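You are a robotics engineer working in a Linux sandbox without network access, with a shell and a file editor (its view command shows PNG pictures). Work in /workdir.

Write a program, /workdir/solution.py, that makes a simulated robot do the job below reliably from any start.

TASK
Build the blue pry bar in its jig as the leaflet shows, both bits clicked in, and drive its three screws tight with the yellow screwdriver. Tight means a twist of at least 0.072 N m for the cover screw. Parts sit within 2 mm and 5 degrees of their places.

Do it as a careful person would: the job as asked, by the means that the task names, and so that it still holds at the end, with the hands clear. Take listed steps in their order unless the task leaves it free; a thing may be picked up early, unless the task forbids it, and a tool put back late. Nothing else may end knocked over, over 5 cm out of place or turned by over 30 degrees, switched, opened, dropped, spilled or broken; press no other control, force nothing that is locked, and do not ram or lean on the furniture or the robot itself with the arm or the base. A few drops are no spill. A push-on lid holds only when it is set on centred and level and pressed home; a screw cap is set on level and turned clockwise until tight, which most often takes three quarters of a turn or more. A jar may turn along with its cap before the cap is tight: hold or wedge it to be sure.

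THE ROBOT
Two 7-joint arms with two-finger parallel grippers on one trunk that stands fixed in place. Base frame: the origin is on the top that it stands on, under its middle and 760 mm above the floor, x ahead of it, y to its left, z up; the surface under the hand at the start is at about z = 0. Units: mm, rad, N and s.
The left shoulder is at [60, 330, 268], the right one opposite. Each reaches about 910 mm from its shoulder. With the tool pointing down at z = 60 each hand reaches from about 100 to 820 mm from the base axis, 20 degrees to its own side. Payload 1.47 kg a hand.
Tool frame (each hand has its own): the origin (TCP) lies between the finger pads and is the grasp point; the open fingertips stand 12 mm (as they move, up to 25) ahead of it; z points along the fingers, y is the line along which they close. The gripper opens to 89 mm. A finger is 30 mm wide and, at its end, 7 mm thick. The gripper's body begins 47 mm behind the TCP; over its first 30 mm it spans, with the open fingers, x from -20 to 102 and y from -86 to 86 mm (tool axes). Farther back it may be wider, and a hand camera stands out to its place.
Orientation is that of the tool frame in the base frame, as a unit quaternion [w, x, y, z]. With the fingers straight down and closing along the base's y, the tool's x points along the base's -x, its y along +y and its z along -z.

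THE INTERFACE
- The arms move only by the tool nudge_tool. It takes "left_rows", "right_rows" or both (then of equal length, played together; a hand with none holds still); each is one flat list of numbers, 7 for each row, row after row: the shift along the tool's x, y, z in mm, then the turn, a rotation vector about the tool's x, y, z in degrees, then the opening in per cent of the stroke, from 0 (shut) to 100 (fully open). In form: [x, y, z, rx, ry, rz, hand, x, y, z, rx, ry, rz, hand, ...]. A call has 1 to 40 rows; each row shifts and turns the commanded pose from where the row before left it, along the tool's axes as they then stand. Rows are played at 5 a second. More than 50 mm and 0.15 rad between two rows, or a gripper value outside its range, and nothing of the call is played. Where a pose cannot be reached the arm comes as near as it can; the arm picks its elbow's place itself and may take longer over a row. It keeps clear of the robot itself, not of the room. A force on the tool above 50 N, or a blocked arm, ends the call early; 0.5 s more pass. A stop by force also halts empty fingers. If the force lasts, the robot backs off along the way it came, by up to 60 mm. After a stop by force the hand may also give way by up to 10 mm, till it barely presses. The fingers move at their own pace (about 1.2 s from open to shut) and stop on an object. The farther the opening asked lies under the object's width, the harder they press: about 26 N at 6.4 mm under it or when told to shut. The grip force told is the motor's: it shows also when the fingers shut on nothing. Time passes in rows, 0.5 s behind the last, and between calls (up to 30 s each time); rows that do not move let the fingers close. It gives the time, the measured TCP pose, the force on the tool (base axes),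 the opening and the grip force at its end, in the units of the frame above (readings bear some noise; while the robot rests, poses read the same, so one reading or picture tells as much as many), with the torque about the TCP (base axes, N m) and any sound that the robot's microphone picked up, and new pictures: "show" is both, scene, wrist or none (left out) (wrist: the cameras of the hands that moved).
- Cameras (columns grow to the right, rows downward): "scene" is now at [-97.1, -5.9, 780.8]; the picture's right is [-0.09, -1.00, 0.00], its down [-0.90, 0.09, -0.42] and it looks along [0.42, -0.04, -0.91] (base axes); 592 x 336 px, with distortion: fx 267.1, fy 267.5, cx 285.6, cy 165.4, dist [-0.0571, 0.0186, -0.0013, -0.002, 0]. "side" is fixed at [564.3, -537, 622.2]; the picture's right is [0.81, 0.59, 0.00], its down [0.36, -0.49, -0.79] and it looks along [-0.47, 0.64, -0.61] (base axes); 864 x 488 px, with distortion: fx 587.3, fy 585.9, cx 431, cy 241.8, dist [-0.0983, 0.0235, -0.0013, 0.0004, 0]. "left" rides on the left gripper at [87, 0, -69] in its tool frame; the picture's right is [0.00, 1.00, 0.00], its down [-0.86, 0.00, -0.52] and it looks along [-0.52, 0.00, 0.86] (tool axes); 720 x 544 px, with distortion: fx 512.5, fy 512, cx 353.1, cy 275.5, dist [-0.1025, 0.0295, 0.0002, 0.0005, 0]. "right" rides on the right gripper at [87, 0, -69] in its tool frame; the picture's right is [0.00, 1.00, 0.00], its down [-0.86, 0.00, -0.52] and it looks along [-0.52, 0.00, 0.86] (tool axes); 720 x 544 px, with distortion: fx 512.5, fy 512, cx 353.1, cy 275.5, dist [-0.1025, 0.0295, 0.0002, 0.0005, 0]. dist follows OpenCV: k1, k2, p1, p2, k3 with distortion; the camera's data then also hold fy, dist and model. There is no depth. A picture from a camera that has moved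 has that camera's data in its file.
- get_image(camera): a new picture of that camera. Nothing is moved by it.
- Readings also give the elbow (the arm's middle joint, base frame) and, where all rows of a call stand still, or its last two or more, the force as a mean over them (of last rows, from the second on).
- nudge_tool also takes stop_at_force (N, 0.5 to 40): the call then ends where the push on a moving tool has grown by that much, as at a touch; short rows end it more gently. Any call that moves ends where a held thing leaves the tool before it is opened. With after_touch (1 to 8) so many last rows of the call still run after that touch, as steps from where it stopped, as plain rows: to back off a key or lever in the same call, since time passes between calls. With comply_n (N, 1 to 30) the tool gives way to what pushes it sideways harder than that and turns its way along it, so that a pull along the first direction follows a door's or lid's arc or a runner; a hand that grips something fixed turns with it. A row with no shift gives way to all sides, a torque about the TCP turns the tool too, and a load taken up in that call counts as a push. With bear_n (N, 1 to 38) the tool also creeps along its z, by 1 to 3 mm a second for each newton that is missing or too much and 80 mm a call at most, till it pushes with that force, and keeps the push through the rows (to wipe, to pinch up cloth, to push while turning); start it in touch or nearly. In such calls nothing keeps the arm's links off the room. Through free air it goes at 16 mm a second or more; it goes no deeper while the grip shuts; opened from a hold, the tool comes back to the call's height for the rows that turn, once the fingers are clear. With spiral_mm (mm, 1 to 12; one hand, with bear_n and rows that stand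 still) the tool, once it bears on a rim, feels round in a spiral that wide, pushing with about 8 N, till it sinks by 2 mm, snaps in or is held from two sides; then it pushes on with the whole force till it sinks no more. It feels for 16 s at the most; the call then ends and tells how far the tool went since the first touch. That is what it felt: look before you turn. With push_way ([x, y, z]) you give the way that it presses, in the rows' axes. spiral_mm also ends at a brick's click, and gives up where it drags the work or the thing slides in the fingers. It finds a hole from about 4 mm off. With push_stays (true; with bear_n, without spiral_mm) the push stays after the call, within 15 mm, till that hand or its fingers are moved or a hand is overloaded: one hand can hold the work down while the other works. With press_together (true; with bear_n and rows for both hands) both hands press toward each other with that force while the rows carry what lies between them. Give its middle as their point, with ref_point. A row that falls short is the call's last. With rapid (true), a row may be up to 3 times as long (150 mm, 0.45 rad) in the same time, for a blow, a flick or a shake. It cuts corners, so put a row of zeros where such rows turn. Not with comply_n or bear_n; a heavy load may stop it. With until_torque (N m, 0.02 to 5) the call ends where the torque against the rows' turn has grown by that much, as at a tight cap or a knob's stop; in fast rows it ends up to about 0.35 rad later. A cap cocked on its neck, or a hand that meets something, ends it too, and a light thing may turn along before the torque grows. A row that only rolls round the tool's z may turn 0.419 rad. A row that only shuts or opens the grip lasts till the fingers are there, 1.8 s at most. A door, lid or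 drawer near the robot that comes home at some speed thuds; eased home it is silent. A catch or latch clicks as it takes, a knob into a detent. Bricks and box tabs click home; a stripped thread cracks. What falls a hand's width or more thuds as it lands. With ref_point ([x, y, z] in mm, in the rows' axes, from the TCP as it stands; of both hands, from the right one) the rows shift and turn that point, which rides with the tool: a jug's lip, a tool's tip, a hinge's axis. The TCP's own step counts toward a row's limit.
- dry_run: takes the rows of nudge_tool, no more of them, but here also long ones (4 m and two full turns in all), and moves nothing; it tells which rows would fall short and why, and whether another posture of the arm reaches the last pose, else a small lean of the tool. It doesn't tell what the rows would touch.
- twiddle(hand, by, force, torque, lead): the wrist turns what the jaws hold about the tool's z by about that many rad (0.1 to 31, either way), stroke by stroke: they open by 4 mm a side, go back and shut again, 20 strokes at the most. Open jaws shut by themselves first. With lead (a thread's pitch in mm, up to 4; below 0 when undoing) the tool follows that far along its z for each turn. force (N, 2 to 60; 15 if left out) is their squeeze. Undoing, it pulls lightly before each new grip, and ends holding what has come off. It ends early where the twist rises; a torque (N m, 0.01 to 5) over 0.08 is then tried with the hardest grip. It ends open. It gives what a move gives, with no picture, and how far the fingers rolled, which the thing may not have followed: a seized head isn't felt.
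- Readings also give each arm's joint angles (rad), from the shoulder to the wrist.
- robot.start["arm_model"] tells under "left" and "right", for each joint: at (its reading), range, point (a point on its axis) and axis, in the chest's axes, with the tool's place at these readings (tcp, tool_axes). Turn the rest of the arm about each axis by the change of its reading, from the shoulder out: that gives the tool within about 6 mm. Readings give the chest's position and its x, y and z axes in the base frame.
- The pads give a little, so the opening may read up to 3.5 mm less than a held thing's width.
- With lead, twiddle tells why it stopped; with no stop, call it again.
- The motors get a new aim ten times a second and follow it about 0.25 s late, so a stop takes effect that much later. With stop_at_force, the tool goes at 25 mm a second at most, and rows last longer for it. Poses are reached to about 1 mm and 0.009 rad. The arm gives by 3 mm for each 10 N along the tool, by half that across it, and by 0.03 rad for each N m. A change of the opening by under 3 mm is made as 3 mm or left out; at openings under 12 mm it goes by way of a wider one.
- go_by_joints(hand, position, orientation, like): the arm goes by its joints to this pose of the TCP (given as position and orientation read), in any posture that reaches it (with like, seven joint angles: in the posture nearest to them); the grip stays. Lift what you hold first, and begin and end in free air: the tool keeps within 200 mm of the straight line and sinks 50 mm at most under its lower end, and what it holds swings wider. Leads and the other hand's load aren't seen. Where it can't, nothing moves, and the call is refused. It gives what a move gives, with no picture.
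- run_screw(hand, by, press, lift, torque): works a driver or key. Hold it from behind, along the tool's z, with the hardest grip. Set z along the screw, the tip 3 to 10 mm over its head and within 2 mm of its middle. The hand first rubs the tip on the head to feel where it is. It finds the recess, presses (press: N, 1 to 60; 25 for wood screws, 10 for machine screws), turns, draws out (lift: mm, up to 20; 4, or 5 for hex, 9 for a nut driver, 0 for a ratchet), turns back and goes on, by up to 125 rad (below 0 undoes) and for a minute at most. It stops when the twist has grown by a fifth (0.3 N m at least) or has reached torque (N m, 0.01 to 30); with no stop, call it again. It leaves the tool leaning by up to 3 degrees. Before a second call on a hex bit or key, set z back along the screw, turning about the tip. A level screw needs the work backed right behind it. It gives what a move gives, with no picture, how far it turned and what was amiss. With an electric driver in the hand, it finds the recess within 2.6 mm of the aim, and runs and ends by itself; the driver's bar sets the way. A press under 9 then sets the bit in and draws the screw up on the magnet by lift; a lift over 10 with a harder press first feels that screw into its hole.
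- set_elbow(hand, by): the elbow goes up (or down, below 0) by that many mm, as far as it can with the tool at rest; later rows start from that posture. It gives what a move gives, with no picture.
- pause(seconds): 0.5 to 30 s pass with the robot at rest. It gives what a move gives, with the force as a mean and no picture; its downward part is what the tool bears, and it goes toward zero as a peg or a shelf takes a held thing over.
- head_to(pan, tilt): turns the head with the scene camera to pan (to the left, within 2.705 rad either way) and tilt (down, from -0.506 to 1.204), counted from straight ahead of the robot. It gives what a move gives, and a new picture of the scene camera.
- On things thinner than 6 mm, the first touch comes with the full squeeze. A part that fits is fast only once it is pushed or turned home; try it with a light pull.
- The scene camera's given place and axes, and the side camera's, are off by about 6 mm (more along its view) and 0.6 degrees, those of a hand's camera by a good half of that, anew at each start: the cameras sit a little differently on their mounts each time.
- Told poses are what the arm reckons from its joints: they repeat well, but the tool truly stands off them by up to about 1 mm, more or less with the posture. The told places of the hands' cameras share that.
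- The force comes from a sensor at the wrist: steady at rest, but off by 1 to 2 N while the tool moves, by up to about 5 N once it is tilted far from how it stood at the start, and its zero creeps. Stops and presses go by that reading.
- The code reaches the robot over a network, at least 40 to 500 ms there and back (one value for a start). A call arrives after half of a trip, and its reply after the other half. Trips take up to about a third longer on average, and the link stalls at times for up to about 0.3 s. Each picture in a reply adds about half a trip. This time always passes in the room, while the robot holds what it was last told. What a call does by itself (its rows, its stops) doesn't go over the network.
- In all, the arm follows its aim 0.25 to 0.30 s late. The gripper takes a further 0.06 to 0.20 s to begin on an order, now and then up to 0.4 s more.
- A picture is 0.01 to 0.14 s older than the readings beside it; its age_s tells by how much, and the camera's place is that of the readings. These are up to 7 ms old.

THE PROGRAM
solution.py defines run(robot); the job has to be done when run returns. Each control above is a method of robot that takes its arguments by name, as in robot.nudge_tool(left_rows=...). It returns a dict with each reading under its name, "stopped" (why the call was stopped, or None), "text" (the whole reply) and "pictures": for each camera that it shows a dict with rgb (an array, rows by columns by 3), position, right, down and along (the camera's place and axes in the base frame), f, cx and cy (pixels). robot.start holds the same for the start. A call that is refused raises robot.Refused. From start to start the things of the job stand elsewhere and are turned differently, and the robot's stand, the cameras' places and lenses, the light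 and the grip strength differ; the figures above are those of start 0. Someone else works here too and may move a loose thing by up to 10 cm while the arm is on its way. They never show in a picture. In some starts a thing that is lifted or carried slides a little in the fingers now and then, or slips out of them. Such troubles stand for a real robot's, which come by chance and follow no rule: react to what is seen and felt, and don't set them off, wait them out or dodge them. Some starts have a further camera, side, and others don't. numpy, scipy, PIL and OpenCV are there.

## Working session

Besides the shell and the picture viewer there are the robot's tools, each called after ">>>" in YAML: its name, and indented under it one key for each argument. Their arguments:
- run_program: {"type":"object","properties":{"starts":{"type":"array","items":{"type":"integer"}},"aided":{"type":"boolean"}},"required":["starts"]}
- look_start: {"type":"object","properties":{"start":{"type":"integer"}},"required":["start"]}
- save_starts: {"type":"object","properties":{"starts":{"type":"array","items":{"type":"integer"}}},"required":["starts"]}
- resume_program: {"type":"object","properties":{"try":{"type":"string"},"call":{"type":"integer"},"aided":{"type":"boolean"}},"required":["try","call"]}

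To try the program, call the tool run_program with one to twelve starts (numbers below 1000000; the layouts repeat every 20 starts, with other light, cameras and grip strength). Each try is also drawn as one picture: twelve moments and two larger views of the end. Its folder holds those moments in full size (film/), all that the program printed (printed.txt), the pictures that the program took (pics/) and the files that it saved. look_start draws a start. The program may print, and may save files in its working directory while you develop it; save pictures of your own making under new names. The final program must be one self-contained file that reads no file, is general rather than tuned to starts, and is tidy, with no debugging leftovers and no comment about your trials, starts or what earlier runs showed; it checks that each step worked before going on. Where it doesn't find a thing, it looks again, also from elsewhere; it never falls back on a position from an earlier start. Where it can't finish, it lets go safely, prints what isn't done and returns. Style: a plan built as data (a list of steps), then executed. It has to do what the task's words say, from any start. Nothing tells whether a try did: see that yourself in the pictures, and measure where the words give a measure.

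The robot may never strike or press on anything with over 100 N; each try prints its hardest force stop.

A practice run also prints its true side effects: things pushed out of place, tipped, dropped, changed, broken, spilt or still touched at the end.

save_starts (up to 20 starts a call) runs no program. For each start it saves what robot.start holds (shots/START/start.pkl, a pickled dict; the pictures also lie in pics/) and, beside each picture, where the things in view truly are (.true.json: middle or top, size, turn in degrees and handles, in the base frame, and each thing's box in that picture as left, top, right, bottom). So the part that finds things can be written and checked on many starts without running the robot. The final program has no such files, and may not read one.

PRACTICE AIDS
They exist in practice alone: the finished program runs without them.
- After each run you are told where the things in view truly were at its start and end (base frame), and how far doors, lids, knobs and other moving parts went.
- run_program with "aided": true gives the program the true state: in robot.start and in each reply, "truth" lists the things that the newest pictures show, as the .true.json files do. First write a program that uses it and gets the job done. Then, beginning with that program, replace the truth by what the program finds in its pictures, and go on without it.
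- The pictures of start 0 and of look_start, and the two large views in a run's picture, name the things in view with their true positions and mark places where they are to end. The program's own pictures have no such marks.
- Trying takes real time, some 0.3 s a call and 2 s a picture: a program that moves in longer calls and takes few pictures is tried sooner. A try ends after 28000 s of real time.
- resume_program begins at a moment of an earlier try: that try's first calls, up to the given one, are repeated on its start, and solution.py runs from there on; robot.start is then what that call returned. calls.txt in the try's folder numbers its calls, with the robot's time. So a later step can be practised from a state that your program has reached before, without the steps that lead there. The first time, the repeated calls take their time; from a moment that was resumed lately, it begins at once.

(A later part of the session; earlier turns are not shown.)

```bash
cd /workdir; cat dev/m_head.py dev/m_shapes.py dev/m_vision.py
```

```text
import copy
from collections import Counter, namedtuple
from functools import lru_cache
from itertools import product

import cv2
import numpy as np
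from scipy.spatial import ConvexHull
from scipy.spatial.transform import Rotation


# ---------------------------------------------------------------- poses (4 x 4 matrices; mm and degrees)

def rot(axis, degrees):
    return Rotation.from_euler(axis, degrees, degrees=True).as_matrix()


def turn(vector):
    """The rotation matrix of a rotation vector in degrees."""
    return Rotation.from_rotvec(np.array(vector, float), degrees=True).as_matrix()


def turn_of(R):
    return Rotation.from_matrix(R).as_rotvec(degrees=True)


def pose(p=(0, 0, 0), R=None):
    T = np.eye(4)
    T[:3, 3] = p
    if R is not None:
        T[:3, :3] = R
    return T


def flat(x, y, z, yaw=0.):
    return pose((x, y, z), rot('z', yaw))


def inv(T):
    return pose(-T[:3, :3].T @ T[:3, 3], T[:3, :3].T)


def carry(T, points):
    return np.asarray(points, float) @ T[:3, :3].T + T[:3, 3]


def raised(T, dz):
    return pose((0, 0, dz)) @ T


def norm(v):
    return np.linalg.norm(v, axis=-1)


def unit(v):
    v = np.asarray(v, float)
    return v / np.maximum(norm(v), 1e-9)[..., None]


def wrap(degrees):
    return (degrees + 180.) % 360. - 180.


def bearing(v):
    return float(np.degrees(np.arctan2(v[1], v[0])))


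def angle(a, b):
    return float(np.degrees(np.arccos(np.clip(unit(a) @ unit(b), -1, 1))))


def steps(reach, step):
    """Evenly spaced values from -reach to reach, 0 among them."""
    n = int(np.ceil(reach / step))
    return np.arange(-n, n + 1) * float(step)


UP = np.array([0., 0., 1.])


# ---------------------------------------------------------------- what the things look like

class Shape:
    """A thing as a camera sees it: points on its edges, convex solids that hide edges, and spots of known colour.

    An edge row holds a point, a tangent, the normals of its two faces, and whether it shows as a line when both
    faces are in view. Otherwise it shows only as an outline.
    """

    def __init__(self):
        self.edges = np.zeros((0, 13))
        self.solids = []
        self.corners = np.zeros((0, 3))
        self.spots = []

    def line(self, a, b, n1=UP, n2=UP, mark=True, step=2.):
        a, b = np.array(a, float), np.array(b, float)
        n = max(1, int(norm(b - a) / step))
        points = a + np.outer((np.arange(n) + .5) / n, b - a)
        rest = np.tile([*unit(b - a), *unit(n1), *unit(n2), mark], (n, 1))
        self.edges = np.vstack([self.edges, np.c_[points, rest]])

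    def outline(self, ring, z, mark=False, step=2.):
        """The rim of a level face that lies on the left of the ring."""
        for a, b in zip(ring, [*ring[1:], ring[0]]):
            out = np.array([b[1] - a[1], a[0] - b[0], 0.])
            self.line((*a, z), (*b, z), UP, unit(out) - .03 * UP, mark, step)

    def circle(self, x, y, z, r, n=16):
        for a in np.arange(n) * 2 * np.pi / n:
            c, s = np.cos(a), np.sin(a)
            self.edges = np.vstack([self.edges, [x + r * c, y + r * s, z, -s, c, 0, *UP, *UP, 1]])

    def solid(self, points):
        points = np.array(points, float)
        self.solids.append(np.unique(ConvexHull(points).equations.round(5), axis=0))
        self.corners = np.vstack([self.corners, points])

    def prism(self, ring, low, high):
        self.solid([(*p, z) for p in ring for z in (low, high)])

    def lathe(self, profile, place=np.eye(4), sides=24, marks=(), facets=False, step=2., section=1.):
        """A body turned about the z of place; profile is a list of (z, radius), marks the z of visible rings."""
        a = np.arange(sides) * 2 * np.pi / sides
        u, v = section * np.cos(a), section * np.sin(a)
        rings = np.array([carry(place, np.c_[r * u, r * v, np.full(sides, z)]) for z, r in profile])
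        faces = unit(np.cross(np.roll(rings[:-1], -1, 1) - rings[:-1], rings[1:] - rings[:-1]))
        cap = np.tile(place[:3, 2], (1, sides, 1))
        faces = np.concatenate([-cap, faces, cap])
        for i, (z, _) in enumerate(profile):
            for j in range(sides):
                self.line(rings[i, j], rings[i, (j + 1) % sides], faces[i, j], faces[i + 1, j], z in marks, step)
                if i:
                    self.line(rings[i - 1, j], rings[i, j], faces[i, j - 1], faces[i, j], facets, step)
        for i in range(len(profile) - 1):
            self.solid(rings[i:i + 2].reshape(-1, 3))

    def add(self, other, T):
        """Takes in the edges and solids of another shape that stands at T."""
        turned = (other.edges[:, 3:12].reshape(-1, 3) @ T[:3, :3].T).reshape(-1, 9)
        self.edges = np.vstack([self.edges, np.c_[carry(T, other.edges[:, :3]), turned, other.edges[:, 12]]])
        self.solids += [planes @ inv(T) for planes in other.solids]
        self.corners = np.vstack([self.corners, carry(T, other.corners)])

    def paint(self, colour, xs, ys, z):
        """Spots that have this colour; 'not blue' and the like for spots that do not."""
        self.spots.append((colour, np.array([(x, y, z) for x in xs for y in ys], float)))


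def box(x0, x1, y0, y1):
    return [(x0, y0), (x1, y0), (x1, y1), (x0, y1)]


ALONG_X = pose(R=rot('y', 90) @ rot('z', 90))

# The three plates share one frame: x runs to the pry tip, z = 0 is the underside.
SCREW_HOLES = (-65.5, -11.5, 70.5)
PINS = (-54.5, 60.)
POCKETS = (10., 40.)
DRIVER_LENGTH = 204.
NOTCH = [(-44.6, -11), (-44.2, -9.2), (-46, -7.7), (-44.6, -5.8), (-39.2, -4.1), (-36, -4.4), (-25.3, -11)]
NOSE = [(73.6, -11), (79.5, -6.1), (79.5, 6.1), (73.6, 11)]


def blue_plate(cover):
    s, top = Shape(), 3 if cover else 4
    s.outline([(-79.5, -11), *NOTCH, *NOSE, (-79.5, 11)], top)
    for x in SCREW_HOLES:
        s.circle(x, 0, top, 2.9 if cover else 2.35)
    s.paint('blue', np.arange(-74, 71, 12), [7.5], top)
    s.paint('blue', [-74, -62, -50, *np.arange(-20, 71, 12)], [-7.5], top)
    s.paint('not blue', [-40, -36], [-8.5], top)
    s.paint('not blue', np.arange(-70, 71, 20), [-16, 16], top)
    s.paint('not blue', [-84, 84], [-6, 0, 6], top)
    s.paint('not blue' if cover else 'blue', np.arange(0, 51, 10), [0], top)
    if cover:
        for part in (box(-79.5, -4.6, -4, 11), box(-25, 73.6, -11, -4.8), box(-5, 73.6, 4.8, 11), box(54.6, 79.5, -6, 6)):
            s.prism(part, 0, top)
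        s.outline(box(-4.6, 54.6, -4.8, 4.8)[::-1], top, mark=True)
        for x in PINS:
            s.circle(x, 0, top, 2., 12)
    else:
        s.prism(box(-79.5, 73.6, -4, 11), 0, top)
        s.prism(box(-25, 73.6, -11, 0), 0, top)
        for x in PINS:
            s.lathe([(top, 1.5), (12.5, 1.5), (15.3, .8)], pose((x, 0, 0)), sides=12)
    return s


def core():
    s = Shape()
    ring = [(-79.4, -11), *NOTCH, (87.1, -11), (87.1, 11), (-79.4, 11)]
    s.outline(ring, 6)
    s.edges = s.edges[s.edges[:, 0] < 87]
    s.line((87.1, -11, 6), (87.1, 11, 6))
    s.line((106.5, -10.7, 1), (106.5, 10.7, 1))
    for y in (-1, 1):
        s.line((87.1, 11 * y, 6), (106.5, 10.7 * y, 1), UP, (0, y, 0), False)
    s.prism(box(-79.4, 87.1, -4, 11), 0, 6)
    s.prism(box(-25, 87.1, -11, 0), 0, 6)
    s.solid([(x, y, z) for x, h in ((87.1, 6), (106.5, 1)) for y in (-10.7, 10.7) for z in (0, h)])
    for x in SCREW_HOLES:
        s.circle(x, 0, 6, 2.9)
    for x in PINS:
        s.circle(x, 0, 6, 2., 12)
    for x, colour in zip(POCKETS, ('red', 'green')):
        s.outline(box(x - 14, x + 14, -4.3, 4.3)[::-1], 6)
        for y in (-7.6, 7.6):
            s.circle(x, y, 6, 1.9, 12)
        s.paint(colour, [x], [-7.6, 7.6], 6)
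    s.paint('grey', [-74, -48, -30, -20, 25, 65, 80], [-2, 7], 6)
    return s


def clip():
    """Its origin is under its pin hole."""
    s = Shape()
    back = [(-17.9, 1.2), (4.7, 1.2), (9., 5.8), (26.5, 5.8), (32.3, 1.3), (35., 2.8)]
    for (x0, z0), (x1, z1) in zip(back, back[1:]):
        top = (z0 - z1, 0, x1 - x0)
        s.solid([(x, y, z - d) for x, z in ((x0, z0), (x1, z1)) for y in (-5.9, 5.9) for d in (0, 1.2)])
        s.line((x0, -5.9, z0), (x0, 5.9, z0), top, top, step=1.5)
        for y in (-5.9, 5.9):
            s.line((x0, y, z0), (x1, y, z1), top, (0, y, 0), step=1.5)
    s.line((35, -5.9, 2.8), (35, 5.9, 2.8), step=1.5)
    s.circle(-11, 0, 1.2, 2.95)
    s.circle(0, 0, 1.2, 2., 12)
    s.paint('gold', [-16, -5.5, 3], [-4, 4], 1.2)
    s.paint('gold', [12, 18, 24], [-3.5, 0, 3.5], 5.8)
    s.paint('not gold', [-12, 0, 12, 24], [-9, 9], 1.2)
    return s


def bit(colour):
    """Its origin is the middle of its axis; x runs to its tip."""
    s = Shape()
    s.lathe([(-12.4, 3.2), (-11.8, 3.67), (-5.7, 3.67), (-.4, 3.67)], ALONG_X, 6, (-12.4, -5.7, -.4), True, 1.)
    if colour == 'red':
        s.solid([(x, y, z * h) for x, h in ((0, 2.4), (12.5, .4)) for y in (-2.2, 2.2) for z in (-1, 1)])
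        s.line((12.5, -2.9, .4), (12.5, 2.9, .4), step=1.)
        for y in (-2.95, 2.95):
            s.line((0, y, 0), (12.5, y, .4), step=1.)
    else:
        s.lathe([(0, 2.95), (7.8, 2.95), (12.5, .4)], ALONG_X, step=1.)
    s.paint(colour, [-4.4, -3, -1.7], [-2, 0, 2], 2.8)
    s.paint('not ' + colour, [-9, 3], [-2, 0, 2], 2.8)
    s.paint('grey', [-10, -8, 2, 4, 6, 8, 10], [0], 2.4)
    return s


def screw(whole):
    """Its origin is the end of its shank; z runs to its head."""
    s = Shape()
    s.lathe([(11, 4.45), (14.2, 4.45), (15.3, 4.15), (16, 3.65)], marks=(16,), step=1.)
    s.circle(0, 0, 16, 2.7, 24)
    if whole:
        s.lathe([(0, 2.), (.7, 2.4), (11, 2.4)], step=.6)
        s.paint('grey', [-2.4, 2.4], [-2.4, 2.4], 16)
    return s


def jig():
    """Its origin is on the bench under its middle; x runs the way its arrow points."""
    s = Shape()
    s.outline(box(-109.7, 109.7, -32.8, 32.8), 16, step=3.)
    s.outline(box(-92.7, 65.8, -7.85, 7.85), 22.2, mark=True)
    s.outline([(84.2, -8.05), (102.2, 0), (84.2, 8.05)], 16, mark=True, step=1.5)
    s.prism(box(-110, 110, -33, 33), 0, 16)
    s.prism(box(-92.7, 65.8, -7.85, 7.85), 16, 22)
    for x, y, top, r in [(x, y, 29.3, 1.4) for x, y in (*box(-75.9, 40.1, -14.5, 14.5), (-96.4, 0))] + [(69.5, 0, 25.6, 1.8)]:
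        s.lathe([(16, 3), (top - 3.5, 3), (top, r)], pose((x, y, 0)), sides=12, marks=(top,), step=3.)
    s.paint('yellow', [88, 92], [-2.5, 0, 2.5], 16)
    s.paint('not yellow', [88, 96], [-12, 12], 16)
    s.paint('grey', np.arange(-100, 101, 25), [-28, 26], 16)
    return s


def board():
    """Its origin is on the bench under its middle; x runs along the row of small parts, toward the screws' tubes."""
    s = Shape()
    s.outline(box(-115, 115, -85, 85), 8, step=4.)
    s.prism(box(-115, 115, -85, 85), 0, 8)
    rests = [(x, y, 4, 15, 19) for x in (-66, 54) for y in (-21, 21, 63)]
    for x, y, dx, dy, top in rests + [(-75, -63, 29, 4, 16), (-22, -63, 8.5, 3, 16), (11.5, -63, 8.5, 3, 16)]:
        s.outline(box(x - dx, x + dx, y - dy, y + dy), 16, step=3.)
        s.prism(box(x - dx, x + dx, y - dy, y + dy), 8, 16)
        for side in (-1, 1) if top > 16 else ():
            s.prism(box(x - dx, x + dx, y + 12 * side, y + dy * side), 16, top)
    for x in (44, 72, 100):
        s.lathe([(8, 4), (22, 4)], pose((x, -63, 0)), sides=12, marks=(22,), step=3.)
    s.paint('wood', np.arange(-108, 109, 36), [-78, -44, 0, 80], 8)
    s.paint('not wood', np.arange(-108, 109, 36), [-94, 94], 8)
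    s.paint('not wood', [-124, 124], np.arange(-75, 76, 30), 8)
    return s


def screwdriver():
    """Its origin is the middle of its butt; x runs to its tip. The handle is a rounded square."""
    s = Shape()
    s.lathe([(104, 2.8), (200, 2.8), (DRIVER_LENGTH, .5)], ALONG_X, sides=16)
    a = np.arange(24) * np.pi / 12
    section = 1 - .037 * np.cos(a) + .022 * np.sin(a) + .035 * np.cos(2 * a) - .044 * np.cos(4 * a) + .023 * np.sin(4 * a)
    handle = [(0, 3.7), (1.2, 9.4), (3.8, 13.3), (8.6, 16.3), (17.4, 16.3), (41, 16.1), (54, 16), (66.2, 14.7),
              (78.5, 12.2), (85.2, 12.4), (94.2, 13.3), (99.2, 12.3), (102, 10), (102.9, 3.1)]
    s.lathe(handle, ALONG_X, marks=(17.4, 78.5), step=3., section=section)
    s.paint('yellow', [7, 13, 85, 92, 99], [-7, 0, 7], 10)
    s.paint('not yellow', [25, 40, 55, 70, 112], [-7, 7], 10)
    return s


def driver_tip():
    """The outline of the screwdriver's end for the hand that holds it; its origin is the point, its axes the tool's."""
    s = Shape()
    for side in (-1, 1):
        s.line((0, 2.9 * side, -24), (0, 2.9 * side, -5), (1, 0, 0), (1, 0, 0), step=1.5)
        s.line((-1, 2.5 * side, 0), (-.5, .9 * side, 0), (1, 0, 0), (1, 0, 0), step=.2)
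    return s


def finger_reach(gap):
    """How far the fingertips stand ahead of the TCP at this opening."""
    return float(np.interp(gap, [0, 20, 32, 45, 67, 89], [25, 25.2, 24.8, 23.6, 19.3, 12]))


def fingers(gap):
    """Both fingers in the tool frame, with the edges that show as their outline in the hand's own camera."""
    s = Shape()
    tip = finger_reach(gap)
    for side in (-1, 1):
        s.prism(box(-15.5, 15.5, side * gap / 2, side * (gap / 2 + 8)), -60, tip + .5)
        s.prism(box(-15.5, 15.5, side * gap / 2, side * (gap / 2 + 10)), -60, tip - 17)
        for ends in ([(-9, 0, -1.7), (9, 0, -1.7)], [(-14.35, 0, -7), (-14.43, 0, -32)], [(13, 3, .45), (13, 6, .45)],
                     [(15, 7.52, -5), (15, 7.52, -15)], [(15, 8.46, -22), (15, 8.57, -36)]):
            s.line(*[(x, side * (gap / 2 + y), tip + z) for x, y, z in ends], (1, 0, 0), (1, 0, 0), step=.8)
    return s


SHAPES = {'jig': jig(), 'board': board(), 'screwdriver': screwdriver(), 'tip': driver_tip(),
          'back plate': blue_plate(False), 'core': core(),
          'cover plate': blue_plate(True), 'clip': clip(), 'red bit': bit('red'), 'green bit': bit('green'),
          'screw': screw(True), 'head': screw(False)}


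# ---------------------------------------------------------------- fitting shapes to pictures

def moved(T, x):
    """T shifted by x[:3] and turned by x[3:], both along its own axes."""
    return T @ pose(x[:3], turn(x[3:6]))


def pick(image, uv):
    """The image's values at these pixel places."""
    grid = uv.reshape(-1, uv.shape[-2], 2).astype(np.float32)
    rows = [cv2.remap(image, g[..., 0], g[..., 1], cv2.INTER_LINEAR) for g in np.array_split(grid, 1 + len(grid) // 30000)]
    return np.concatenate(rows).reshape(uv.shape[:-1] + image.shape[2:])


class View:
    """One picture of a hand's camera, with the poses of the camera and of the tool."""

    def __init__(self, picture, tool, gap, mount, tint):
        self.rgb, self.tool, self.gap, self.tint = picture['rgb'], tool, gap, tint
        self.camera = tool @ mount
        self.focus = np.array([picture['f'], picture.get('fy', picture['f'])], float)
        self.centre = np.array([picture['cx'], picture['cy']], float)
        self.dist = np.array(picture.get('dist', np.zeros(5)), float)
        self.size = np.array(self.rgb.shape[1::-1])
        self.smooth = cv2.GaussianBlur(self.rgb.astype(np.float32), (0, 0), .7)
        self.blinds = [(fingers(gap), tool)]
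        self.cache = {}

    def project(self, points, camera=None):
        q = carry(inv(self.camera if camera is None else camera), points)
        x, y = (np.clip(q[..., i] / np.maximum(q[..., 2], 1e-3), -1.5, 1.5) for i in (0, 1))
        k1, k2, p1, p2, k3 = self.dist
        r = x * x + y * y
        g = 1 + r * (k1 + r * (k2 + r * k3))
        bent = np.stack([x * g + 2 * p1 * x * y + p2 * (r + 2 * x * x), y * g + p1 * (r + 2 * y * y) + 2 * p2 * x * y], -1)
        return bent * self.focus + self.centre

    def sees(self, points, others=(), slack=.35):
        """Which points lie in the picture with neither a finger nor one of the other (shape, pose) before them."""
        uv = self.project(points)
        seen = ((uv > 4) & (uv < self.size - 5)).all(-1)
        for shape, T in [*self.blinds, *others]:
            start, eye = carry(inv(T), points), carry(inv(T), self.camera[:3, 3])
            for planes in shape.solids:
                height = start @ planes[:, :3].T + planes[:, 3]
                rate = eye @ planes[:, :3].T + planes[:, 3] - height
                cross = -(height + slack) / np.where(abs(rate) < 1e-9, 1e-9, rate)
                enter = np.where(rate <= -1e-9, cross, 0).max(1).clip(0)
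                leave = np.where(rate > -1e-9, cross, 1).min(1)
                seen &= leave <= enter
        return seen

    def edges(self, shape, T, others=()):
        """The points and tangents, in the shape's frame, of the edges that show when it stands at T."""
        e = shape.edges
        sight = unit(carry(inv(T), self.camera[:3, 3]) - e[:, :3])
        a, b = (sight * e[:, 6:9]).sum(1) > 0, (sight * e[:, 9:12]).sum(1) > 0
        e = e[((a != b) | (a & b & (e[:, 12] > 0))) & (abs((sight * e[:, 3:6]).sum(1)) < .97)]
        if len(e):
            e = e[self.sees(carry(T, e[:, :3]), [(shape, T), *others])]
        return e[:, :3], e[:, 3:6]

    def normals(self, T, points, tangents):
        uv = self.project(carry(T, points))
        along = unit(self.project(carry(T, points + .1 * tangents)) - uv)
        return uv, np.c_[-along[:, 1], along[:, 0]]

    def seek(self, uv, normals, reach):
        """How far along each normal the picture's nearest strong edge lies, and how strong it is."""
        s = steps(reach + 1, .5)
        line = uv[:, None] + normals[:, None] * s[None, :, None]
        across = np.c_[normals[:, 1], -normals[:, 0]][:, None]
        profile = sum(pick(self.smooth, line + k * across) for k in (-1, 0, 1)) / 3
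        slope = norm(profile[:, 2:] - profile[:, :-2]) / np.sqrt(profile[:, 1:-1].mean(2) + 20) * 11
        peak = (slope[:, 1:-1] >= slope[:, :-2]) & (slope[:, 1:-1] > slope[:, 2:])
        worth = peak * np.sqrt(slope[:, 1:-1]) * np.exp(-.6 * (s[2:-2] / reach) ** 2)
        i, n = worth.argmax(1) + 1, np.arange(len(uv))
        a, b, c = slope[n, i - 1], slope[n, i], slope[n, i + 1]
        return s[i + 1] + (.25 * (a - c) / np.minimum(a - 2 * b + c, -1e-6)).clip(-.5, .5), b * peak.any(1)

    def edge_maps(self, spread):
        """For eight ways that an edge may face, how clearly there is one within so many pixels (0 to 255)."""
        if spread not in self.cache:
            self.cache[spread] = edge_maps(self.smooth, spread)
        return self.cache[spread]

    def colour_map(self, colour):
        if colour not in self.cache:
            self.cache.update(colours(self.smooth, self.tint))
            self.cache.setdefault('new', self.cache['grey'])
        return self.cache[colour]

    def open_pixels(self):
        """Where no finger is in the way."""
        if 'open' not in self.cache:
            mask = np.pad(np.ones(self.size[::-1] - 8, np.uint8), 4)
            for shape, T in self.blinds:
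                for side in (-1, 1):
                    corners = shape.corners[shape.corners[:, 1] * side > 0]
                    corners = np.c_[corners[:, :2], corners[:, 2].clip(-45)]
                    cv2.fillConvexPoly(mask, cv2.convexHull(self.project(carry(T, corners)).astype(np.int32)), 0)
            self.cache['open'] = mask
        return self.cache['open']

    def search(self, shape, T, offsets, spread, others=()):
        """Of the poses that these offsets make of T, the one whose edges match best, and its score."""
        points, tangents = self.edges(shape, T, others)
        if len(points) < 8:
            return T, 0.
        keep = np.unique(np.linspace(0, len(points) - 1, 160).astype(int))
        points, tangents = points[keep], tangents[keep]
        way = facing(self.normals(T, points, tangents)[1])
        offsets = np.array(offsets, float)
        shifted = np.einsum('kij,nj->kni', turn(offsets[:, 3:]), points) + offsets[:, None, :3]
        uv = np.rint(self.project(carry(T, shifted))).astype(int).clip(0, self.size - 1)
        score = self.edge_maps(spread)[way, uv[..., 1], uv[..., 0]].mean(1) / 255
        return moved(T, offsets[score.argmax()]), float(score.max())


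def facing(normals):
    return np.rint(np.arctan2(normals[:, 1], normals[:, 0]) / np.pi * 8).astype(int) % 8


def edge_maps(image, spread):
    gx, gy = (cv2.Sobel(image, cv2.CV_32F, *d, scale=1 / 8) for d in ((1, 0), (0, 1)))
    gain = 121 / (image.mean(2) + 20)
    xx, xy, yy = ((a * b).sum(2) * gain for a, b in ((gx, gx), (gx, gy), (gy, gy)))
    strength = np.sqrt(xx + yy) + 1e-6
    crest = (strength / cv2.dilate(strength, np.ones((3, 3), np.uint8))) ** 2
    level = strength ** 2 / (strength ** 2 + 9 ** 2) * crest
    maps = []
    for a in np.arange(8) * np.pi / 8:
        agree = ((xx - yy) * np.cos(2 * a) + 2 * xy * np.sin(2 * a)) / strength ** 2
        m = (level * agree.clip(0) ** 2).astype(np.float32)
        if spread:
            disc = cv2.getStructuringElement(cv2.MORPH_ELLIPSE, (2 * spread + 1,) * 2)
            m = cv2.GaussianBlur(cv2.dilate(m, disc), (0, 0), .5 * spread)
        maps.append(np.uint8(255 * m))
    return np.array(maps)


def offsets(*ranges):
    """All combinations of (reach, step) along x, y, z and about x, y, z; None stands for no change."""
    axes = [steps(*r) if r else [0.] for r in ranges]
    return np.stack(np.meshgrid(*axes, indexing='ij'), -1).reshape(-1, 6)


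def solve(residuals, x, sigma, width, rounds=4):
    """Robust Gauss-Newton with a prior of zero mean and these standard deviations on x."""
    for _ in range(rounds):
        r = residuals(x)
        J = np.array([(residuals(x + 1e-3 * d) - r) / 1e-3 for d in np.eye(len(x))]).T
        w = 1 / (1 + (r / width) ** 2) ** 2 / (3 * width) ** 2
        H = J.T @ (J * w[:, None]) + np.diag(sigma ** -2.)
        x = x - np.linalg.solve(H, J.T @ (w * r) + x / sigma ** 2)
    return x


def matches(view, shape, T, reach, others=()):
    """Edge points of the shape at T with the places and normals of the picture's edges next to them."""
    points, tangents = view.edges(shape, T, others)
    if not len(points):
        return points, np.zeros((0, 2)), np.zeros((0, 2)), np.zeros(0)
    uv, normals = view.normals(T, points, tangents)
    away, strength = view.seek(uv, normals, reach)
    found = strength > 7
    return points[found], (uv + normals * away[:, None])[found], normals[found], np.where(found, away, np.inf)


def refine(views, shape, T, sigma, others=(), reaches=(4, 3, 2, 2), start=None):
    """The pose near T that fits the pictures best, and the share of its edges that the last one shows there."""
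    x = np.zeros(6)
    if start is not None:
        D = inv(T) @ start
        x = np.r_[D[:3, 3], turn_of(D[:3, :3])]
    for reach in reaches:
        found = [(view, *matches(view, shape, moved(T, x), reach, others)[:3]) for view in views]
        if len(found[-1][1]) < 8:
            return T, 0.

        def residuals(x):
            at = moved(T, x)
            return np.concatenate([((view.project(carry(at, points)) - uv) * normals).sum(1)
                                   for view, points, uv, normals in found])
        x = solve(residuals, x, np.array(sigma, float), max(.7, reach / 2.5))
    away = matches(views[-1], shape, moved(T, x), 2, others)[3]
    return moved(T, x), float((abs(away) < 1).sum() / (len(away) + 5))


def calibrate(views):
    """The camera's true pose on its hand, from the outline of the open fingers, and how well that was seen."""
    view = copy.copy(views[0])
    view.smooth, view.cache, view.blinds = np.max([v.smooth for v in views], 0), {}, []
    outline = fingers(view.gap)
    outline.solids = []
    T = view.search(outline, view.tool, offsets(*[(12, 1.2)] * 3, None, None, None), 4)[0]
    T, share = refine([view], outline, T, (5, 5, 5, .2, .2, .2), reaches=(6, 4, 3, 2, 2))
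    return inv(T) @ view.camera, share
```

```bash
cd /workdir; cat dev/m_find.py dev/m_fallen.py
```

```text
# ---------------------------------------------------------------- finding things

def ramp(v, low, high):
    return ((v - low) / (high - low)).clip(0, 1)


def hues(rgb, tint):
    """Red over green, yellow over blue, and how much yellower than halfway from wood to brass the pixels are."""
    r, g, b = np.moveaxis(np.log(rgb + 4), -1, 0)
    rosy, warm = r - g - tint[0], (r + g) / 2 - b - tint[1]
    return rosy, warm, .36 * np.tanh(warm / .92) - rosy


def tint_of(views):
    """The camera's colour cast, from pictures of the dark bench with the wooden board on it."""
    rgb = np.vstack([v.smooth[:340:3, ::3].reshape(-1, 3) for v in views])
    tint = np.median(hues(rgb, (.1, .2))[:2], 1)
    rosy, warm, brassy = hues(rgb, tint)
    wood = (warm > .4) & (abs(brassy + .05) < .13) & (rgb.max(1) > 100)
    if wood.sum() > 300:
        tint[0] -= np.median(brassy[wood]) + .05
    return tint


def colours(rgb, tint):
    """For each colour's name, how well these pixels show it (0 to 1)."""
    rosy, warm, brassy = hues(rgb, tint)
    lit = ramp(rgb.max(-1), 30, 55)
    return {'blue': lit * ramp(-warm, .15, .35) * ramp(-rosy, .08, .22),
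            'red': lit * ramp(rosy - .5 * warm, .1, .25) * ramp(rosy, .1, .25),
            'green': lit * ramp(-rosy, .06, .16) * ramp(warm, -.2, -.05),
            'yellow': lit * ramp(warm, .35, .6) * ramp(brassy, .03, .08) * ramp(rosy, -.17, -.07),
            'gold': lit * ramp(warm, .15, .35) * ramp(brassy, -.035, .015) * ramp(rosy, -.15, -.05),
            'wood': lit * ramp(warm, .25, .45) * ramp(-brassy, -.04, 0) * ramp(brassy, -.25, -.17),
            'grey': ramp(rgb.max(-1), 50, 85) * ramp(-abs(warm), -.45, -.25) * ramp(-abs(rosy), -.25, -.15)}


def agreement(shares, names):
    """One score from the shares of each group of spots that show their colour."""
    weights = np.array([.4 if name.startswith('not') else 1. for name in names])
    return np.exp(np.tensordot(weights / weights.sum(), np.log(.1 + .9 * np.array(shares)), 1))


def colour_score(view, shape, T, others=()):
    shares = []
    for name, spots in shape.spots:
        points = carry(T, spots)
        has = colours(pick(view.smooth, view.project(points)[None])[0], view.tint)[name.split()[-1]]
        shares.append(np.where(view.sees(points, others), 1 - has if name.startswith('not') else has, .5).mean())
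    return float(agreement(shares, [name for name, _ in shape.spots]))


def plan_view(view, area, z, grain):
    """The picture as seen from straight above on the level z: places, pixels, and which of them are in view."""
    x0, x1, y0, y1 = area
    places = np.stack(np.broadcast_arrays(np.arange(x0, x1, grain)[:, None], np.arange(y0, y1, grain), z), -1)
    coarse = places[::4, ::4]
    seen = view.sees(coarse.reshape(-1, 3)).reshape(coarse.shape[:2]).repeat(4, 0).repeat(4, 1)
    return places, pick(view.smooth, view.project(places)), seen[:places.shape[0], :places.shape[1]]


def distinct(ranked, count, gap, twist=25):
    """The first so many of these (score, pose) that are not near a better one."""
    kept = []
    for score, T in ranked:
        if all(norm((T - K)[:2, 3]) > gap or angle(T[:3, 0], K[:3, 0]) > twist for _, K in kept):
            kept.append((score, T))
            if len(kept) == count:
                break
    return kept


def by_colour(view, shape, area, level, count):
    """Level poses at which the shape's colours and outline match the picture best."""
    names, spots = zip(*shape.spots)
    reach = norm(np.vstack(spots)[:, :2]).max()
    grain, anchor = (1. if reach > 40 else .5), spots[0][len(spots[0]) // 2]
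    places, rgb, seen = plan_view(view, area, level + anchor[2], grain)
    maps, rim = colours(rgb, view.tint), int(2.2 * reach / grain) + 20
    stride = 3 if names[0] == 'blue' else 2
    seeds = np.argwhere((maps[names[0]] * seen)[::stride, ::stride] > .4) * stride
    maps = {name: np.pad(np.where(seen, maps[name.split()[-1]], .5), rim, constant_values=.5) for name in set(names)}
    yaws = np.arange(0, 360, np.degrees(2.5 * grain / reach))

    def cells(seeds, points, yaw):
        return tuple((seeds[:, None] + rim + np.rint(((points - anchor) @ rot('z', yaw).T)[:, :2] / grain).astype(int)).T)
    scores = np.zeros((len(yaws), len(seeds)))
    for i, yaw in enumerate(yaws):
        shares = [maps[name][cells(seeds, points, yaw)].mean(0) for name, points in shape.spots]
        scores[i] = agreement([1 - has if name.startswith('not') else has for name, has in zip(names, shares)], names)
    outline = shape.edges[(abs(shape.edges[:, 2] - anchor[2]) < 3) & (abs(shape.edges[:, 5]) < .3)]
    outline = outline[::1 + len(outline) // 80]
    edges = np.pad(np.where(seen, edge_maps(rgb, 2) / np.float32(255), .3), ((0, 0), (rim, rim), (rim, rim)), constant_values=.3)
    scores *= scores > .45
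    for i, yaw in enumerate(yaws):
        likely = scores[i].nonzero()[0]
        ways = facing((outline[:, 3:6] @ rot('z', yaw).T)[:, :2] * (1, -1))
        scores[i, likely] *= .3 + edges[(ways[:, None], *cells(seeds[likely], outline[:, :3], yaw))].mean(0)
    best = zip(*np.unravel_index(np.argsort(-scores, None)[:1500], scores.shape))
    return distinct(((scores[i, j], flat(*places[tuple(seeds[j])], yaws[i]) @ pose(-anchor)) for i, j in best if scores[i, j]), count, 6)


def settle(view, shape, T, others=(), slack=4., depth=8.):
    """Fits the shape to the picture from a rough pose; gives a score and the pose."""
    centre = shape.corners.mean(0)
    reach = norm(shape.corners - centre).max()
    sight = view.camera[:3, 3] - carry(T, centre)
    pixel = norm(sight) / view.focus[0]
    spread = int(np.clip(round(slack / pixel / 3), 1, 4))
    step = 1.3 * spread * pixel
    swing = np.degrees(step / reach)
    grid = offsets((slack, step), (slack, step), None, None, None, (min(3 * swing, 12), swing))
    stride = step * norm(sight) / reach
    tries = [view.search(shape, pose(unit(sight) * d) @ T, grid, spread, others)
             for d in (steps(depth, stride) if depth > stride / 2 else [0])]
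    start = max(tries, key=lambda t: t[1])[0]
    T, share = refine([view], shape, start, (5, 5, 3, 1.5, 1.5, 5), others, (spread + 2, 3, 2, 2))
    return share * colour_score(view, shape, T, others), T


def adjusted(views, shape, T):
    """The level pose near T that these close pictures show, or T if they show too little of the shape."""
    start = views[-1].search(shape, T, offsets((4, .7), (4, .7), None, None, None, None), 2)[0]
    near, share = refine(views, shape, T, (2, 2, .5, .05, .05, .5), start=start)
    return near if share > .35 else T


def find_shape(view, shape, area, levels, others=()):
    """Poses that the shape may have in the picture, as (score, pose), the best first."""
    rough = [T for z in levels for _, T in by_colour(view, shape, area, z, 5)]
    return distinct(sorted((settle(view, shape, T, others) for T in rough), key=lambda t: -t[0]), 4, 6)


def find_heads(view, area, levels):
    """Bright, grey discs of the size of a screw's head, as (score, pose) with the head at each of these levels."""
    eye, z = view.camera[:3, 3], np.median(levels)
    grain = max(.3, .6 * (eye[2] - z) / view.focus[0])
    places, rgb, seen = plan_view(view, area, z, grain)
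    light = np.log(rgb[..., 2] + 15)
    grey = colours(rgb, view.tint)['grey'].astype(np.float32)
    inner, outer = (cv2.blur(light, (int(width / grain) | 1,) * 2) for width in (6, 13))
    seeds = np.argwhere(seen & (inner > outer + .02))
    if not len(seeds):
        return []

    def ring(image, radius):
        a = np.arange(16) * np.pi / 8
        return pick(image, seeds[:, None, ::-1] + radius / grain * np.c_[np.cos(a), np.sin(a)]).T
    rim, ground = np.maximum(ring(light, 3.1), ring(light, 3.7)), np.minimum(ring(light, 4.7), ring(light, 5.3))
    step = (rim - ground).mean(0)
    even = ramp(step / (rim.std(0) + .02), 1, 7) * ramp(step / (rim.std(0) + ground.std(0) + .03), .5, 3.5)
    recess = ramp(rim.mean(0) - np.sort(ring(light, 1.9), 0)[:5].mean(0), -.12, .1)
    score = np.zeros_like(light)
    score[tuple(seeds.T)] = np.sqrt(even) * recess * ring(grey, 3.2).mean(0)
    peaks = np.argwhere((score == cv2.dilate(score, np.ones((11, 11), np.uint8))) & (score > .15))
    peaks = peaks[np.argsort(-score[tuple(peaks.T)])[:14]]
    return [(float(score[i, j]), pose(eye + (places[i, j] - eye) * (level - eye[2]) / (z - eye[2]) - 16 * UP))
            for i, j in peaks for level in levels]


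def find_board(views, area):
    """The wooden board's score and pose, from where its colour ends."""
    plans = [plan_view(view, area, 8, 3.) for view in views]
    wood = np.max([colours(rgb, view.tint)['wood'] * seen for view, (_, rgb, seen) in zip(views, plans)], 0)
    grid, yaws = offsets((165, 3), (165, 3), None, None, None, None)[:, :3], range(0, 180, 3)
    outside = [(abs(grid @ rot('z', yaw))[:, :2] - (115, 85)).max(1).reshape(111, 111) for yaw in yaws]
    scores = np.array([cv2.filter2D(wood, -1, np.float32((d < 0) * (d > -15)) - .5 * ((d > 0) & (d < 15))) for d in outside])
    k, i, j = np.unravel_index(scores.argmax(), scores.shape)
    T = flat(*plans[0][0][i, j, :2], 0, yaws[k])
    view = min(views, key=lambda view: norm(view.project(T[:3, 3]) - view.centre))
    return max((settle(view, SHAPES['board'], T @ flat(0, 0, 0, a), slack=6, depth=0) for a in (0, 180)), key=lambda f: f[0])


def bare_bench(views, area):
    """A function that gives how far a point lies from any broad patch that is brighter than the bench in all pictures."""
    plans = [plan_view(view, area, 8, 2.) for view in views]
    light = np.min([np.where(seen, rgb.max(2), 255) for _, rgb, seen in plans], 0)
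    taken = cv2.morphologyEx(np.uint8(light > 1.8 * np.percentile(light, 30)), cv2.MORPH_OPEN, np.ones((5, 5), np.uint8))
    distance = 2 * cv2.distanceTransform(1 - taken, cv2.DIST_L2, 3)
    return lambda p: distance[tuple(np.clip((p[:2] - area[::2]) // 2, 0, np.array(taken.shape) - 1).astype(int))]


def find_leaflet(views):
    """The x at which the bright leaflet rises behind the work."""
    plans = [plan_view(view, (270, 460, -190, 30), 0, 2.) for view in views]
    light = np.min([np.where(seen, rgb.mean(2), 255) for _, rgb, seen in plans], 0)
    level = np.log(np.percentile(light, 10, axis=1) + 10)
    rise = level[4:] - level[:-4]
    return float(plans[0][0][3 + np.argmax(rise > .65 * rise.max()), 0, 0])


def band_shift(view, colour, T):
    """How far along its axis a bit lies from T, by its coloured band; and how plainly that shows."""
    xs = steps(14, .1)
    points = carry(T, [[(x - 3.05, y, 3.2) for x in xs] for y in steps(1.4, .7)])
    r, g, b = np.log(pick(view.smooth, view.project(points)).mean(0) + 6).T
    hue = r - g if colour == 'red' else g - (r + b) / 2
    plain = np.convolve(hue, np.r_[[-1 / 50] * 25, [1 / 53] * 53, [-1 / 50] * 25], 'valid')
    return float(xs[51 + plain.argmax()]), float(plain.max())


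def colour_middle(view, colour, T, reach, ys):
    """Where along the x of T the middle of a patch of this colour lies."""
    xs = steps(reach, .1)
    points = carry(T, [[(x, y, 0) for x in xs] for y in ys])
    has = colours(pick(view.smooth, view.project(points)), view.tint)[colour].sum(0)
    return float(has @ xs / (has.sum() + 1e-6))


# ---------------------------------------------------------------- finding a thing that lies anyhow

def loose(kind, middle, thickness=0, tilts=()):
    """The thing's shape with the edges of its underside.

    middle is a frame in it whose x runs along it; tilts are that axis's angles to the vertical on level ground.
    """
    s = copy.deepcopy(SHAPES[kind])
    s.middle = pose(middle, rot('y', -90) if kind == 'screw' else None)
    s.length, s.width = np.ptp(carry(inv(s.middle), s.corners), axis=0)[:2]
    s.round, s.tilts = not thickness, tilts
    e = s.edges[(s.edges[:, 2] <= thickness) | (kind == 'clip')] * (1, 1, 1, 1, 1, 1, 1, 1, -1, 1, 1, -1, 1)
    e[:, 2] -= thickness if kind == 'clip' else e[:, 2]
    if s.round:
        s.spots = [(colour, np.unique(spots * abs(s.middle[:3, 0]), axis=0)) for colour, spots in s.spots]
    else:
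        s.edges = np.vstack([s.edges, e[(kind != 'core') | (abs(e[:, 0] - 25) > 30) | (abs(e[:, 1]) > 10)]])
    if kind == 'core':
        s.spots = s.spots[::-1]
    if kind == 'screw':
        s.spots = [(colour, np.outer((2, 5, 8, 12, 14.5), UP)) for colour in ('new', 'grey')]
    s.points = s.edges[np.random.default_rng(0).permutation(len(s.edges))[:700], :3]
    return s


LOOSE = {'back plate': loose('back plate', (0, 0, 2), 4), 'core': loose('core', (8, 0, 3), 6),
         'cover plate': loose('cover plate', (0, 0, 1.5), 3), 'clip': loose('clip', (8, 0, 3), 1.2),
         'red bit': loose('red bit', (-2, 0, 0), 0, (0, 90)), 'green bit': loose('green bit', (-2, 0, 0), 0, (0, 90)),
         'screw': loose('screw', (0, 0, 9), 0, (0, 79.5, 180)), 'screwdriver': loose('screwdriver', (60, 0, 0))}


class Ground:
    """The height of some (shape, pose) over each square mm of the bench, which ends at x = limit."""

    CORNER = np.array([0, -700])

    def __init__(self, things, limit):
        self.heights, self.limit = np.zeros((600, 1300), np.float32), limit
        for shape, T in things:
            (x0, y0), (x1, y1) = self.cells(np.percentile(carry(T, shape.corners), (0, 100), axis=0)).T
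            patch = self.heights[x0:x1 + 1, y0:y1 + 1]
            xy = np.moveaxis(np.mgrid[x0:x1 + 1, y0:y1 + 1], 0, -1) + self.CORNER
            for planes in shape.solids:
                planes = planes @ inv(T)
                rise = np.where(abs(planes[:, 2]) < 1e-6, 1e-6, planes[:, 2])
                z = -(xy @ planes[:, :2].T + planes[:, 3]) / rise
                top = z[..., rise > 0].min(-1)
                np.maximum(patch, top * (top > z[..., rise < 0].max(-1)), out=patch)
        self.lowest, self.highest = (f(self.heights, np.ones((7, 7), np.uint8)) for f in (cv2.erode, cv2.dilate))

    def cells(self, points):
        return np.moveaxis(np.rint(points[..., :2] - self.CORNER).astype(int).clip(0, (599, 1299)), -1, 0)

    def clearance(self, points, heights=None):
        """How far the lowest of these points stands over the ground."""
        return (points[..., 2] - (self.heights if heights is None else heights)[tuple(self.cells(points))]).min(-1)

    def bears(self, shape, R, p):
        """How well the shape rests on the ground in these poses, neither sunk into it, afloat nor about to topple."""
        points = shape.points[:50] @ R.transpose(0, 2, 1) + p[:, None]
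        off = self.clearance(points, self.highest).clip(0) - self.clearance(points, self.lowest).clip(None, 0)
        tilt = np.degrees(np.arccos((R[:, 2] @ shape.middle[:3, 0]).clip(-1, 1)))
        steady = np.exp(-(abs(tilt[:, None] - shape.tilts).min(1) / 8) ** 2) if shape.tilts else 1
        cells = tuple(self.cells(points))
        propped = .4 + .3 * ramp((self.highest[cells] - self.lowest[cells]).max(1), 1, 4)
        touching = .4 + .6 * np.exp(-(off / (2.5 + shape.length / 10)) ** 2)
        return touching * (propped + (1 - propped) * steady) * (points[..., 0].mean(1) < self.limit)


def changes(view, earlier):
    """How plainly each pixel differs from an earlier picture that was taken from the same place (0 to 1)."""
    ground = carry(view.camera, offsets((.5, .1), (.4, .1), None, None, None, None)[:, :3] + UP) - view.camera[:3, 3]
    ground = view.camera[:3, 3] + ground * (10 - view.camera[2, 3]) / ground[:, 2:]
    warp = cv2.findHomography(earlier.project(ground), view.project(ground))[0]
    then = cv2.warpPerspective(earlier.smooth, warp, view.rgb.shape[1::-1], borderMode=cv2.BORDER_REPLICATE)
    now, then = (np.sqrt(cv2.GaussianBlur(image, (0, 0), .8) + 10) for image in (view.smooth, then))
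    then *= np.median(now / then, (0, 1))
    beyond = np.maximum(now - cv2.dilate(then, None), cv2.erode(then, None) - now).clip(0)
    return cv2.dilate(ramp(norm(beyond), .5, 1.5), None)


def at_pixels(image, view, points):
    uv = np.rint(view.project(points)).astype(int).clip(0, view.size - 1)
    return image[uv[..., 1], uv[..., 0]]


def voted(views, score, centres, batch=1000):
    """For each of these points, the mean of score(view, indices) over the pictures that show it."""
    total, count = np.zeros((2, len(centres)))
    for view in views:
        for first in range(0, len(centres), batch):
            seen = first + at_pixels(view.open_pixels(), view, centres[first:first + batch]).nonzero()[0]
            if len(seen):
                total[seen] += np.sqrt(score(view, seen).clip(0))
                count[seen] += 1
    return (total / (count + .25)) ** 2


def colour_votes(views, shape, R, p):
    def score(view, k):
        shares = []
        for name, spots in shape.spots:
            points = spots[::1 + len(spots) // 9] @ R[k].transpose(0, 2, 1) + p[k, None]
            has = at_pixels(view.colour_map(name.split()[-1]), view, points).mean(1)
            if name in ('red', 'green') and not shape.round:
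                has[R[k, 2, 2] < 0] = .6
            shares.append(1 - has if name.startswith('not') else has)
        names = [name for name, _ in shape.spots]
        return np.sqrt(np.min([has for name, has in zip(names, shares) if name == names[0]], 0) * agreement(shares, names))
    return voted(views, score, p + R @ shape.middle[:3, 3], 5000)


def edge_votes(views, shape, R, p, blur):
    edges = shape.edges[np.random.default_rng(0).permutation(len(shape.edges))[:400]]
    middles = p + R @ shape.middle[:3, 3]
    middle = np.median(middles, 0)

    def score(view, k):
        eye = np.einsum('kji,kj->ki', R[k], view.camera[:3, 3] - p[k])
        a, b = (eye @ n.T >= (edges[:, :3] * n).sum(1) for n in (edges[:, 6:9], edges[:, 9:12]))
        i, j = ((a != b) | (a & b & (edges[:, 12] > 0))).nonzero()
        points, tangents = np.einsum('nij,nkj->kni', R[k[i]], edges[j, :6].reshape(-1, 2, 3))
        uv = view.project(p[k[i]] + points)
        way = facing((view.project(p[k[i]] + points + .1 * tangents) - uv)[:, ::-1] * (-1, 1))
        u, v = np.rint(uv).astype(int).clip(0, view.size - 1).T
        pixel = norm(view.camera[:3, 3] - middle) / view.focus[0]
        maps = view.edge_maps(int(np.clip(round(blur / pixel), 1, 6)))
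        value = maps[way, v, u] / 255 - maps[(way + 4) % 8, v, u] / 510
        return np.bincount(i, value, len(k)) / (np.bincount(i, minlength=len(k)) + 3)
    return voted(views, score, middles)


def evolve(views, shape, R, p, ground):
    """Scores these poses, varies the best of each kind and scores again, ever more finely; gives (score, pose)."""
    rng, (along, middle) = np.random.default_rng(0), shape.middle[:3, [0, 3]].T
    swing = 115 / np.where(abs(along) > .5, shape.width, shape.length)
    for blur in np.sqrt(shape.length / 16) * np.array([1.3, 1.1, .9, .7, .6, .5, .4, .3]):
        order = np.argsort(-edge_votes(views, shape, R, p, blur) * colour_votes(views, shape, R, p) * ground.bears(shape, R, p))
        kinds = np.c_[3 * (p + R @ middle) / shape.length, 1.5 * R @ along, R[:, 2, 2] * (not shape.round)]
        counts, best = {}, []
        for k in order[:6000]:
            key = tuple(np.rint(kinds[k]))
            counts[key] = counts.get(key, 0) + 1
            if counts[key] <= 8 and len(best) < 250:
                best.append((counts[key], k))
        leaders = [pose(p[k], R[k]) for count, k in best if count == 1]
        R, p = (a[[k for _, k in best]].repeat(16, 0) for a in (R, p))
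        noise = rng.normal(0, blur, (len(p), 6)) * (rng.random((len(p), 6)) < .6)
        noise[::16] = 0
        varied = R @ turn(noise[:, 3:] * swing)
        R, p = varied, p + 1.3 * noise[:, :3] + (R - varied) @ middle
    flips = [] if shape.round else [shape.middle @ pose(R=rot(axis, 180)) @ inv(shape.middle) for axis in 'xyz']
    leaders = leaders[:14] + [T @ flip for T in leaders[:2] for flip in flips]
    return sorted((fitted(views, shape, T, np.r_[2, 2, 2, swing.clip(0, 2)], ground) for T in leaders), key=lambda f: -f[0])


def fitted(views, shape, T, sigma, ground):
    """The pose near T that fits those of the pictures that show it, with its score."""
    views = [view for view in views if view.sees(carry(T, shape.middle[None, :3, 3]))[0]]
    T = refine(views, shape, T, sigma, reaches=(3, 2, 2))[0] if views else T

    def share(view, _):
        away = matches(view, shape, T, 2)[3]
        return np.array([(abs(away) < 1.2).sum() / (len(away) + 5)])
    R, p = T[None, :3, :3], T[None, :3, 3]
    score = voted(views, share, p + R @ shape.middle[:3, 3]) * colour_votes(views, shape, R, p) * ground.bears(shape, R, p)
    return float(score[0]), T


def rummage(views, shape, area, ground, count=150000):
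    """Poses of any tilt that the thing may have in these pictures, as (score, pose), the best first."""
    rng, (colour, spots) = np.random.default_rng(0), shape.spots[0]
    cells = np.stack(np.meshgrid(np.arange(*area[:2], 2.), np.arange(*area[2:], 2.), np.arange(2, 56, 3.)), -1).reshape(-1, 3)
    cells = cells[abs(ground.clearance(cells[:, None], ground.lowest) - 18) < 22]
    likely = voted(views, lambda view, k: at_pixels(view.colour_map(colour), view, cells[k]), cells, 20000) ** 5 + 1e-12
    angles = rng.uniform(0, 360, count), rng.normal(0, 1200 / shape.length, count), rng.uniform(0, 360, count)
    R = Rotation.from_euler('xyz', np.transpose(angles), degrees=True).as_matrix() @ shape.middle[:3, :3].T
    p = cells[rng.choice(len(cells), count, p=likely / likely.sum())] + rng.uniform(-1, 1, (count, 3))
    p -= np.einsum('kij,kj->ki', R, spots[rng.integers(len(spots), size=count)])
    scores = [colour_votes(views, shape, *some) * ground.bears(shape, *some) for some in zip(np.split(R, 10), np.split(p, 10))]
    best = np.argsort(-np.concatenate(scores))[:count // 5]
    return evolve(views, shape, R[best], p[best], ground)
```

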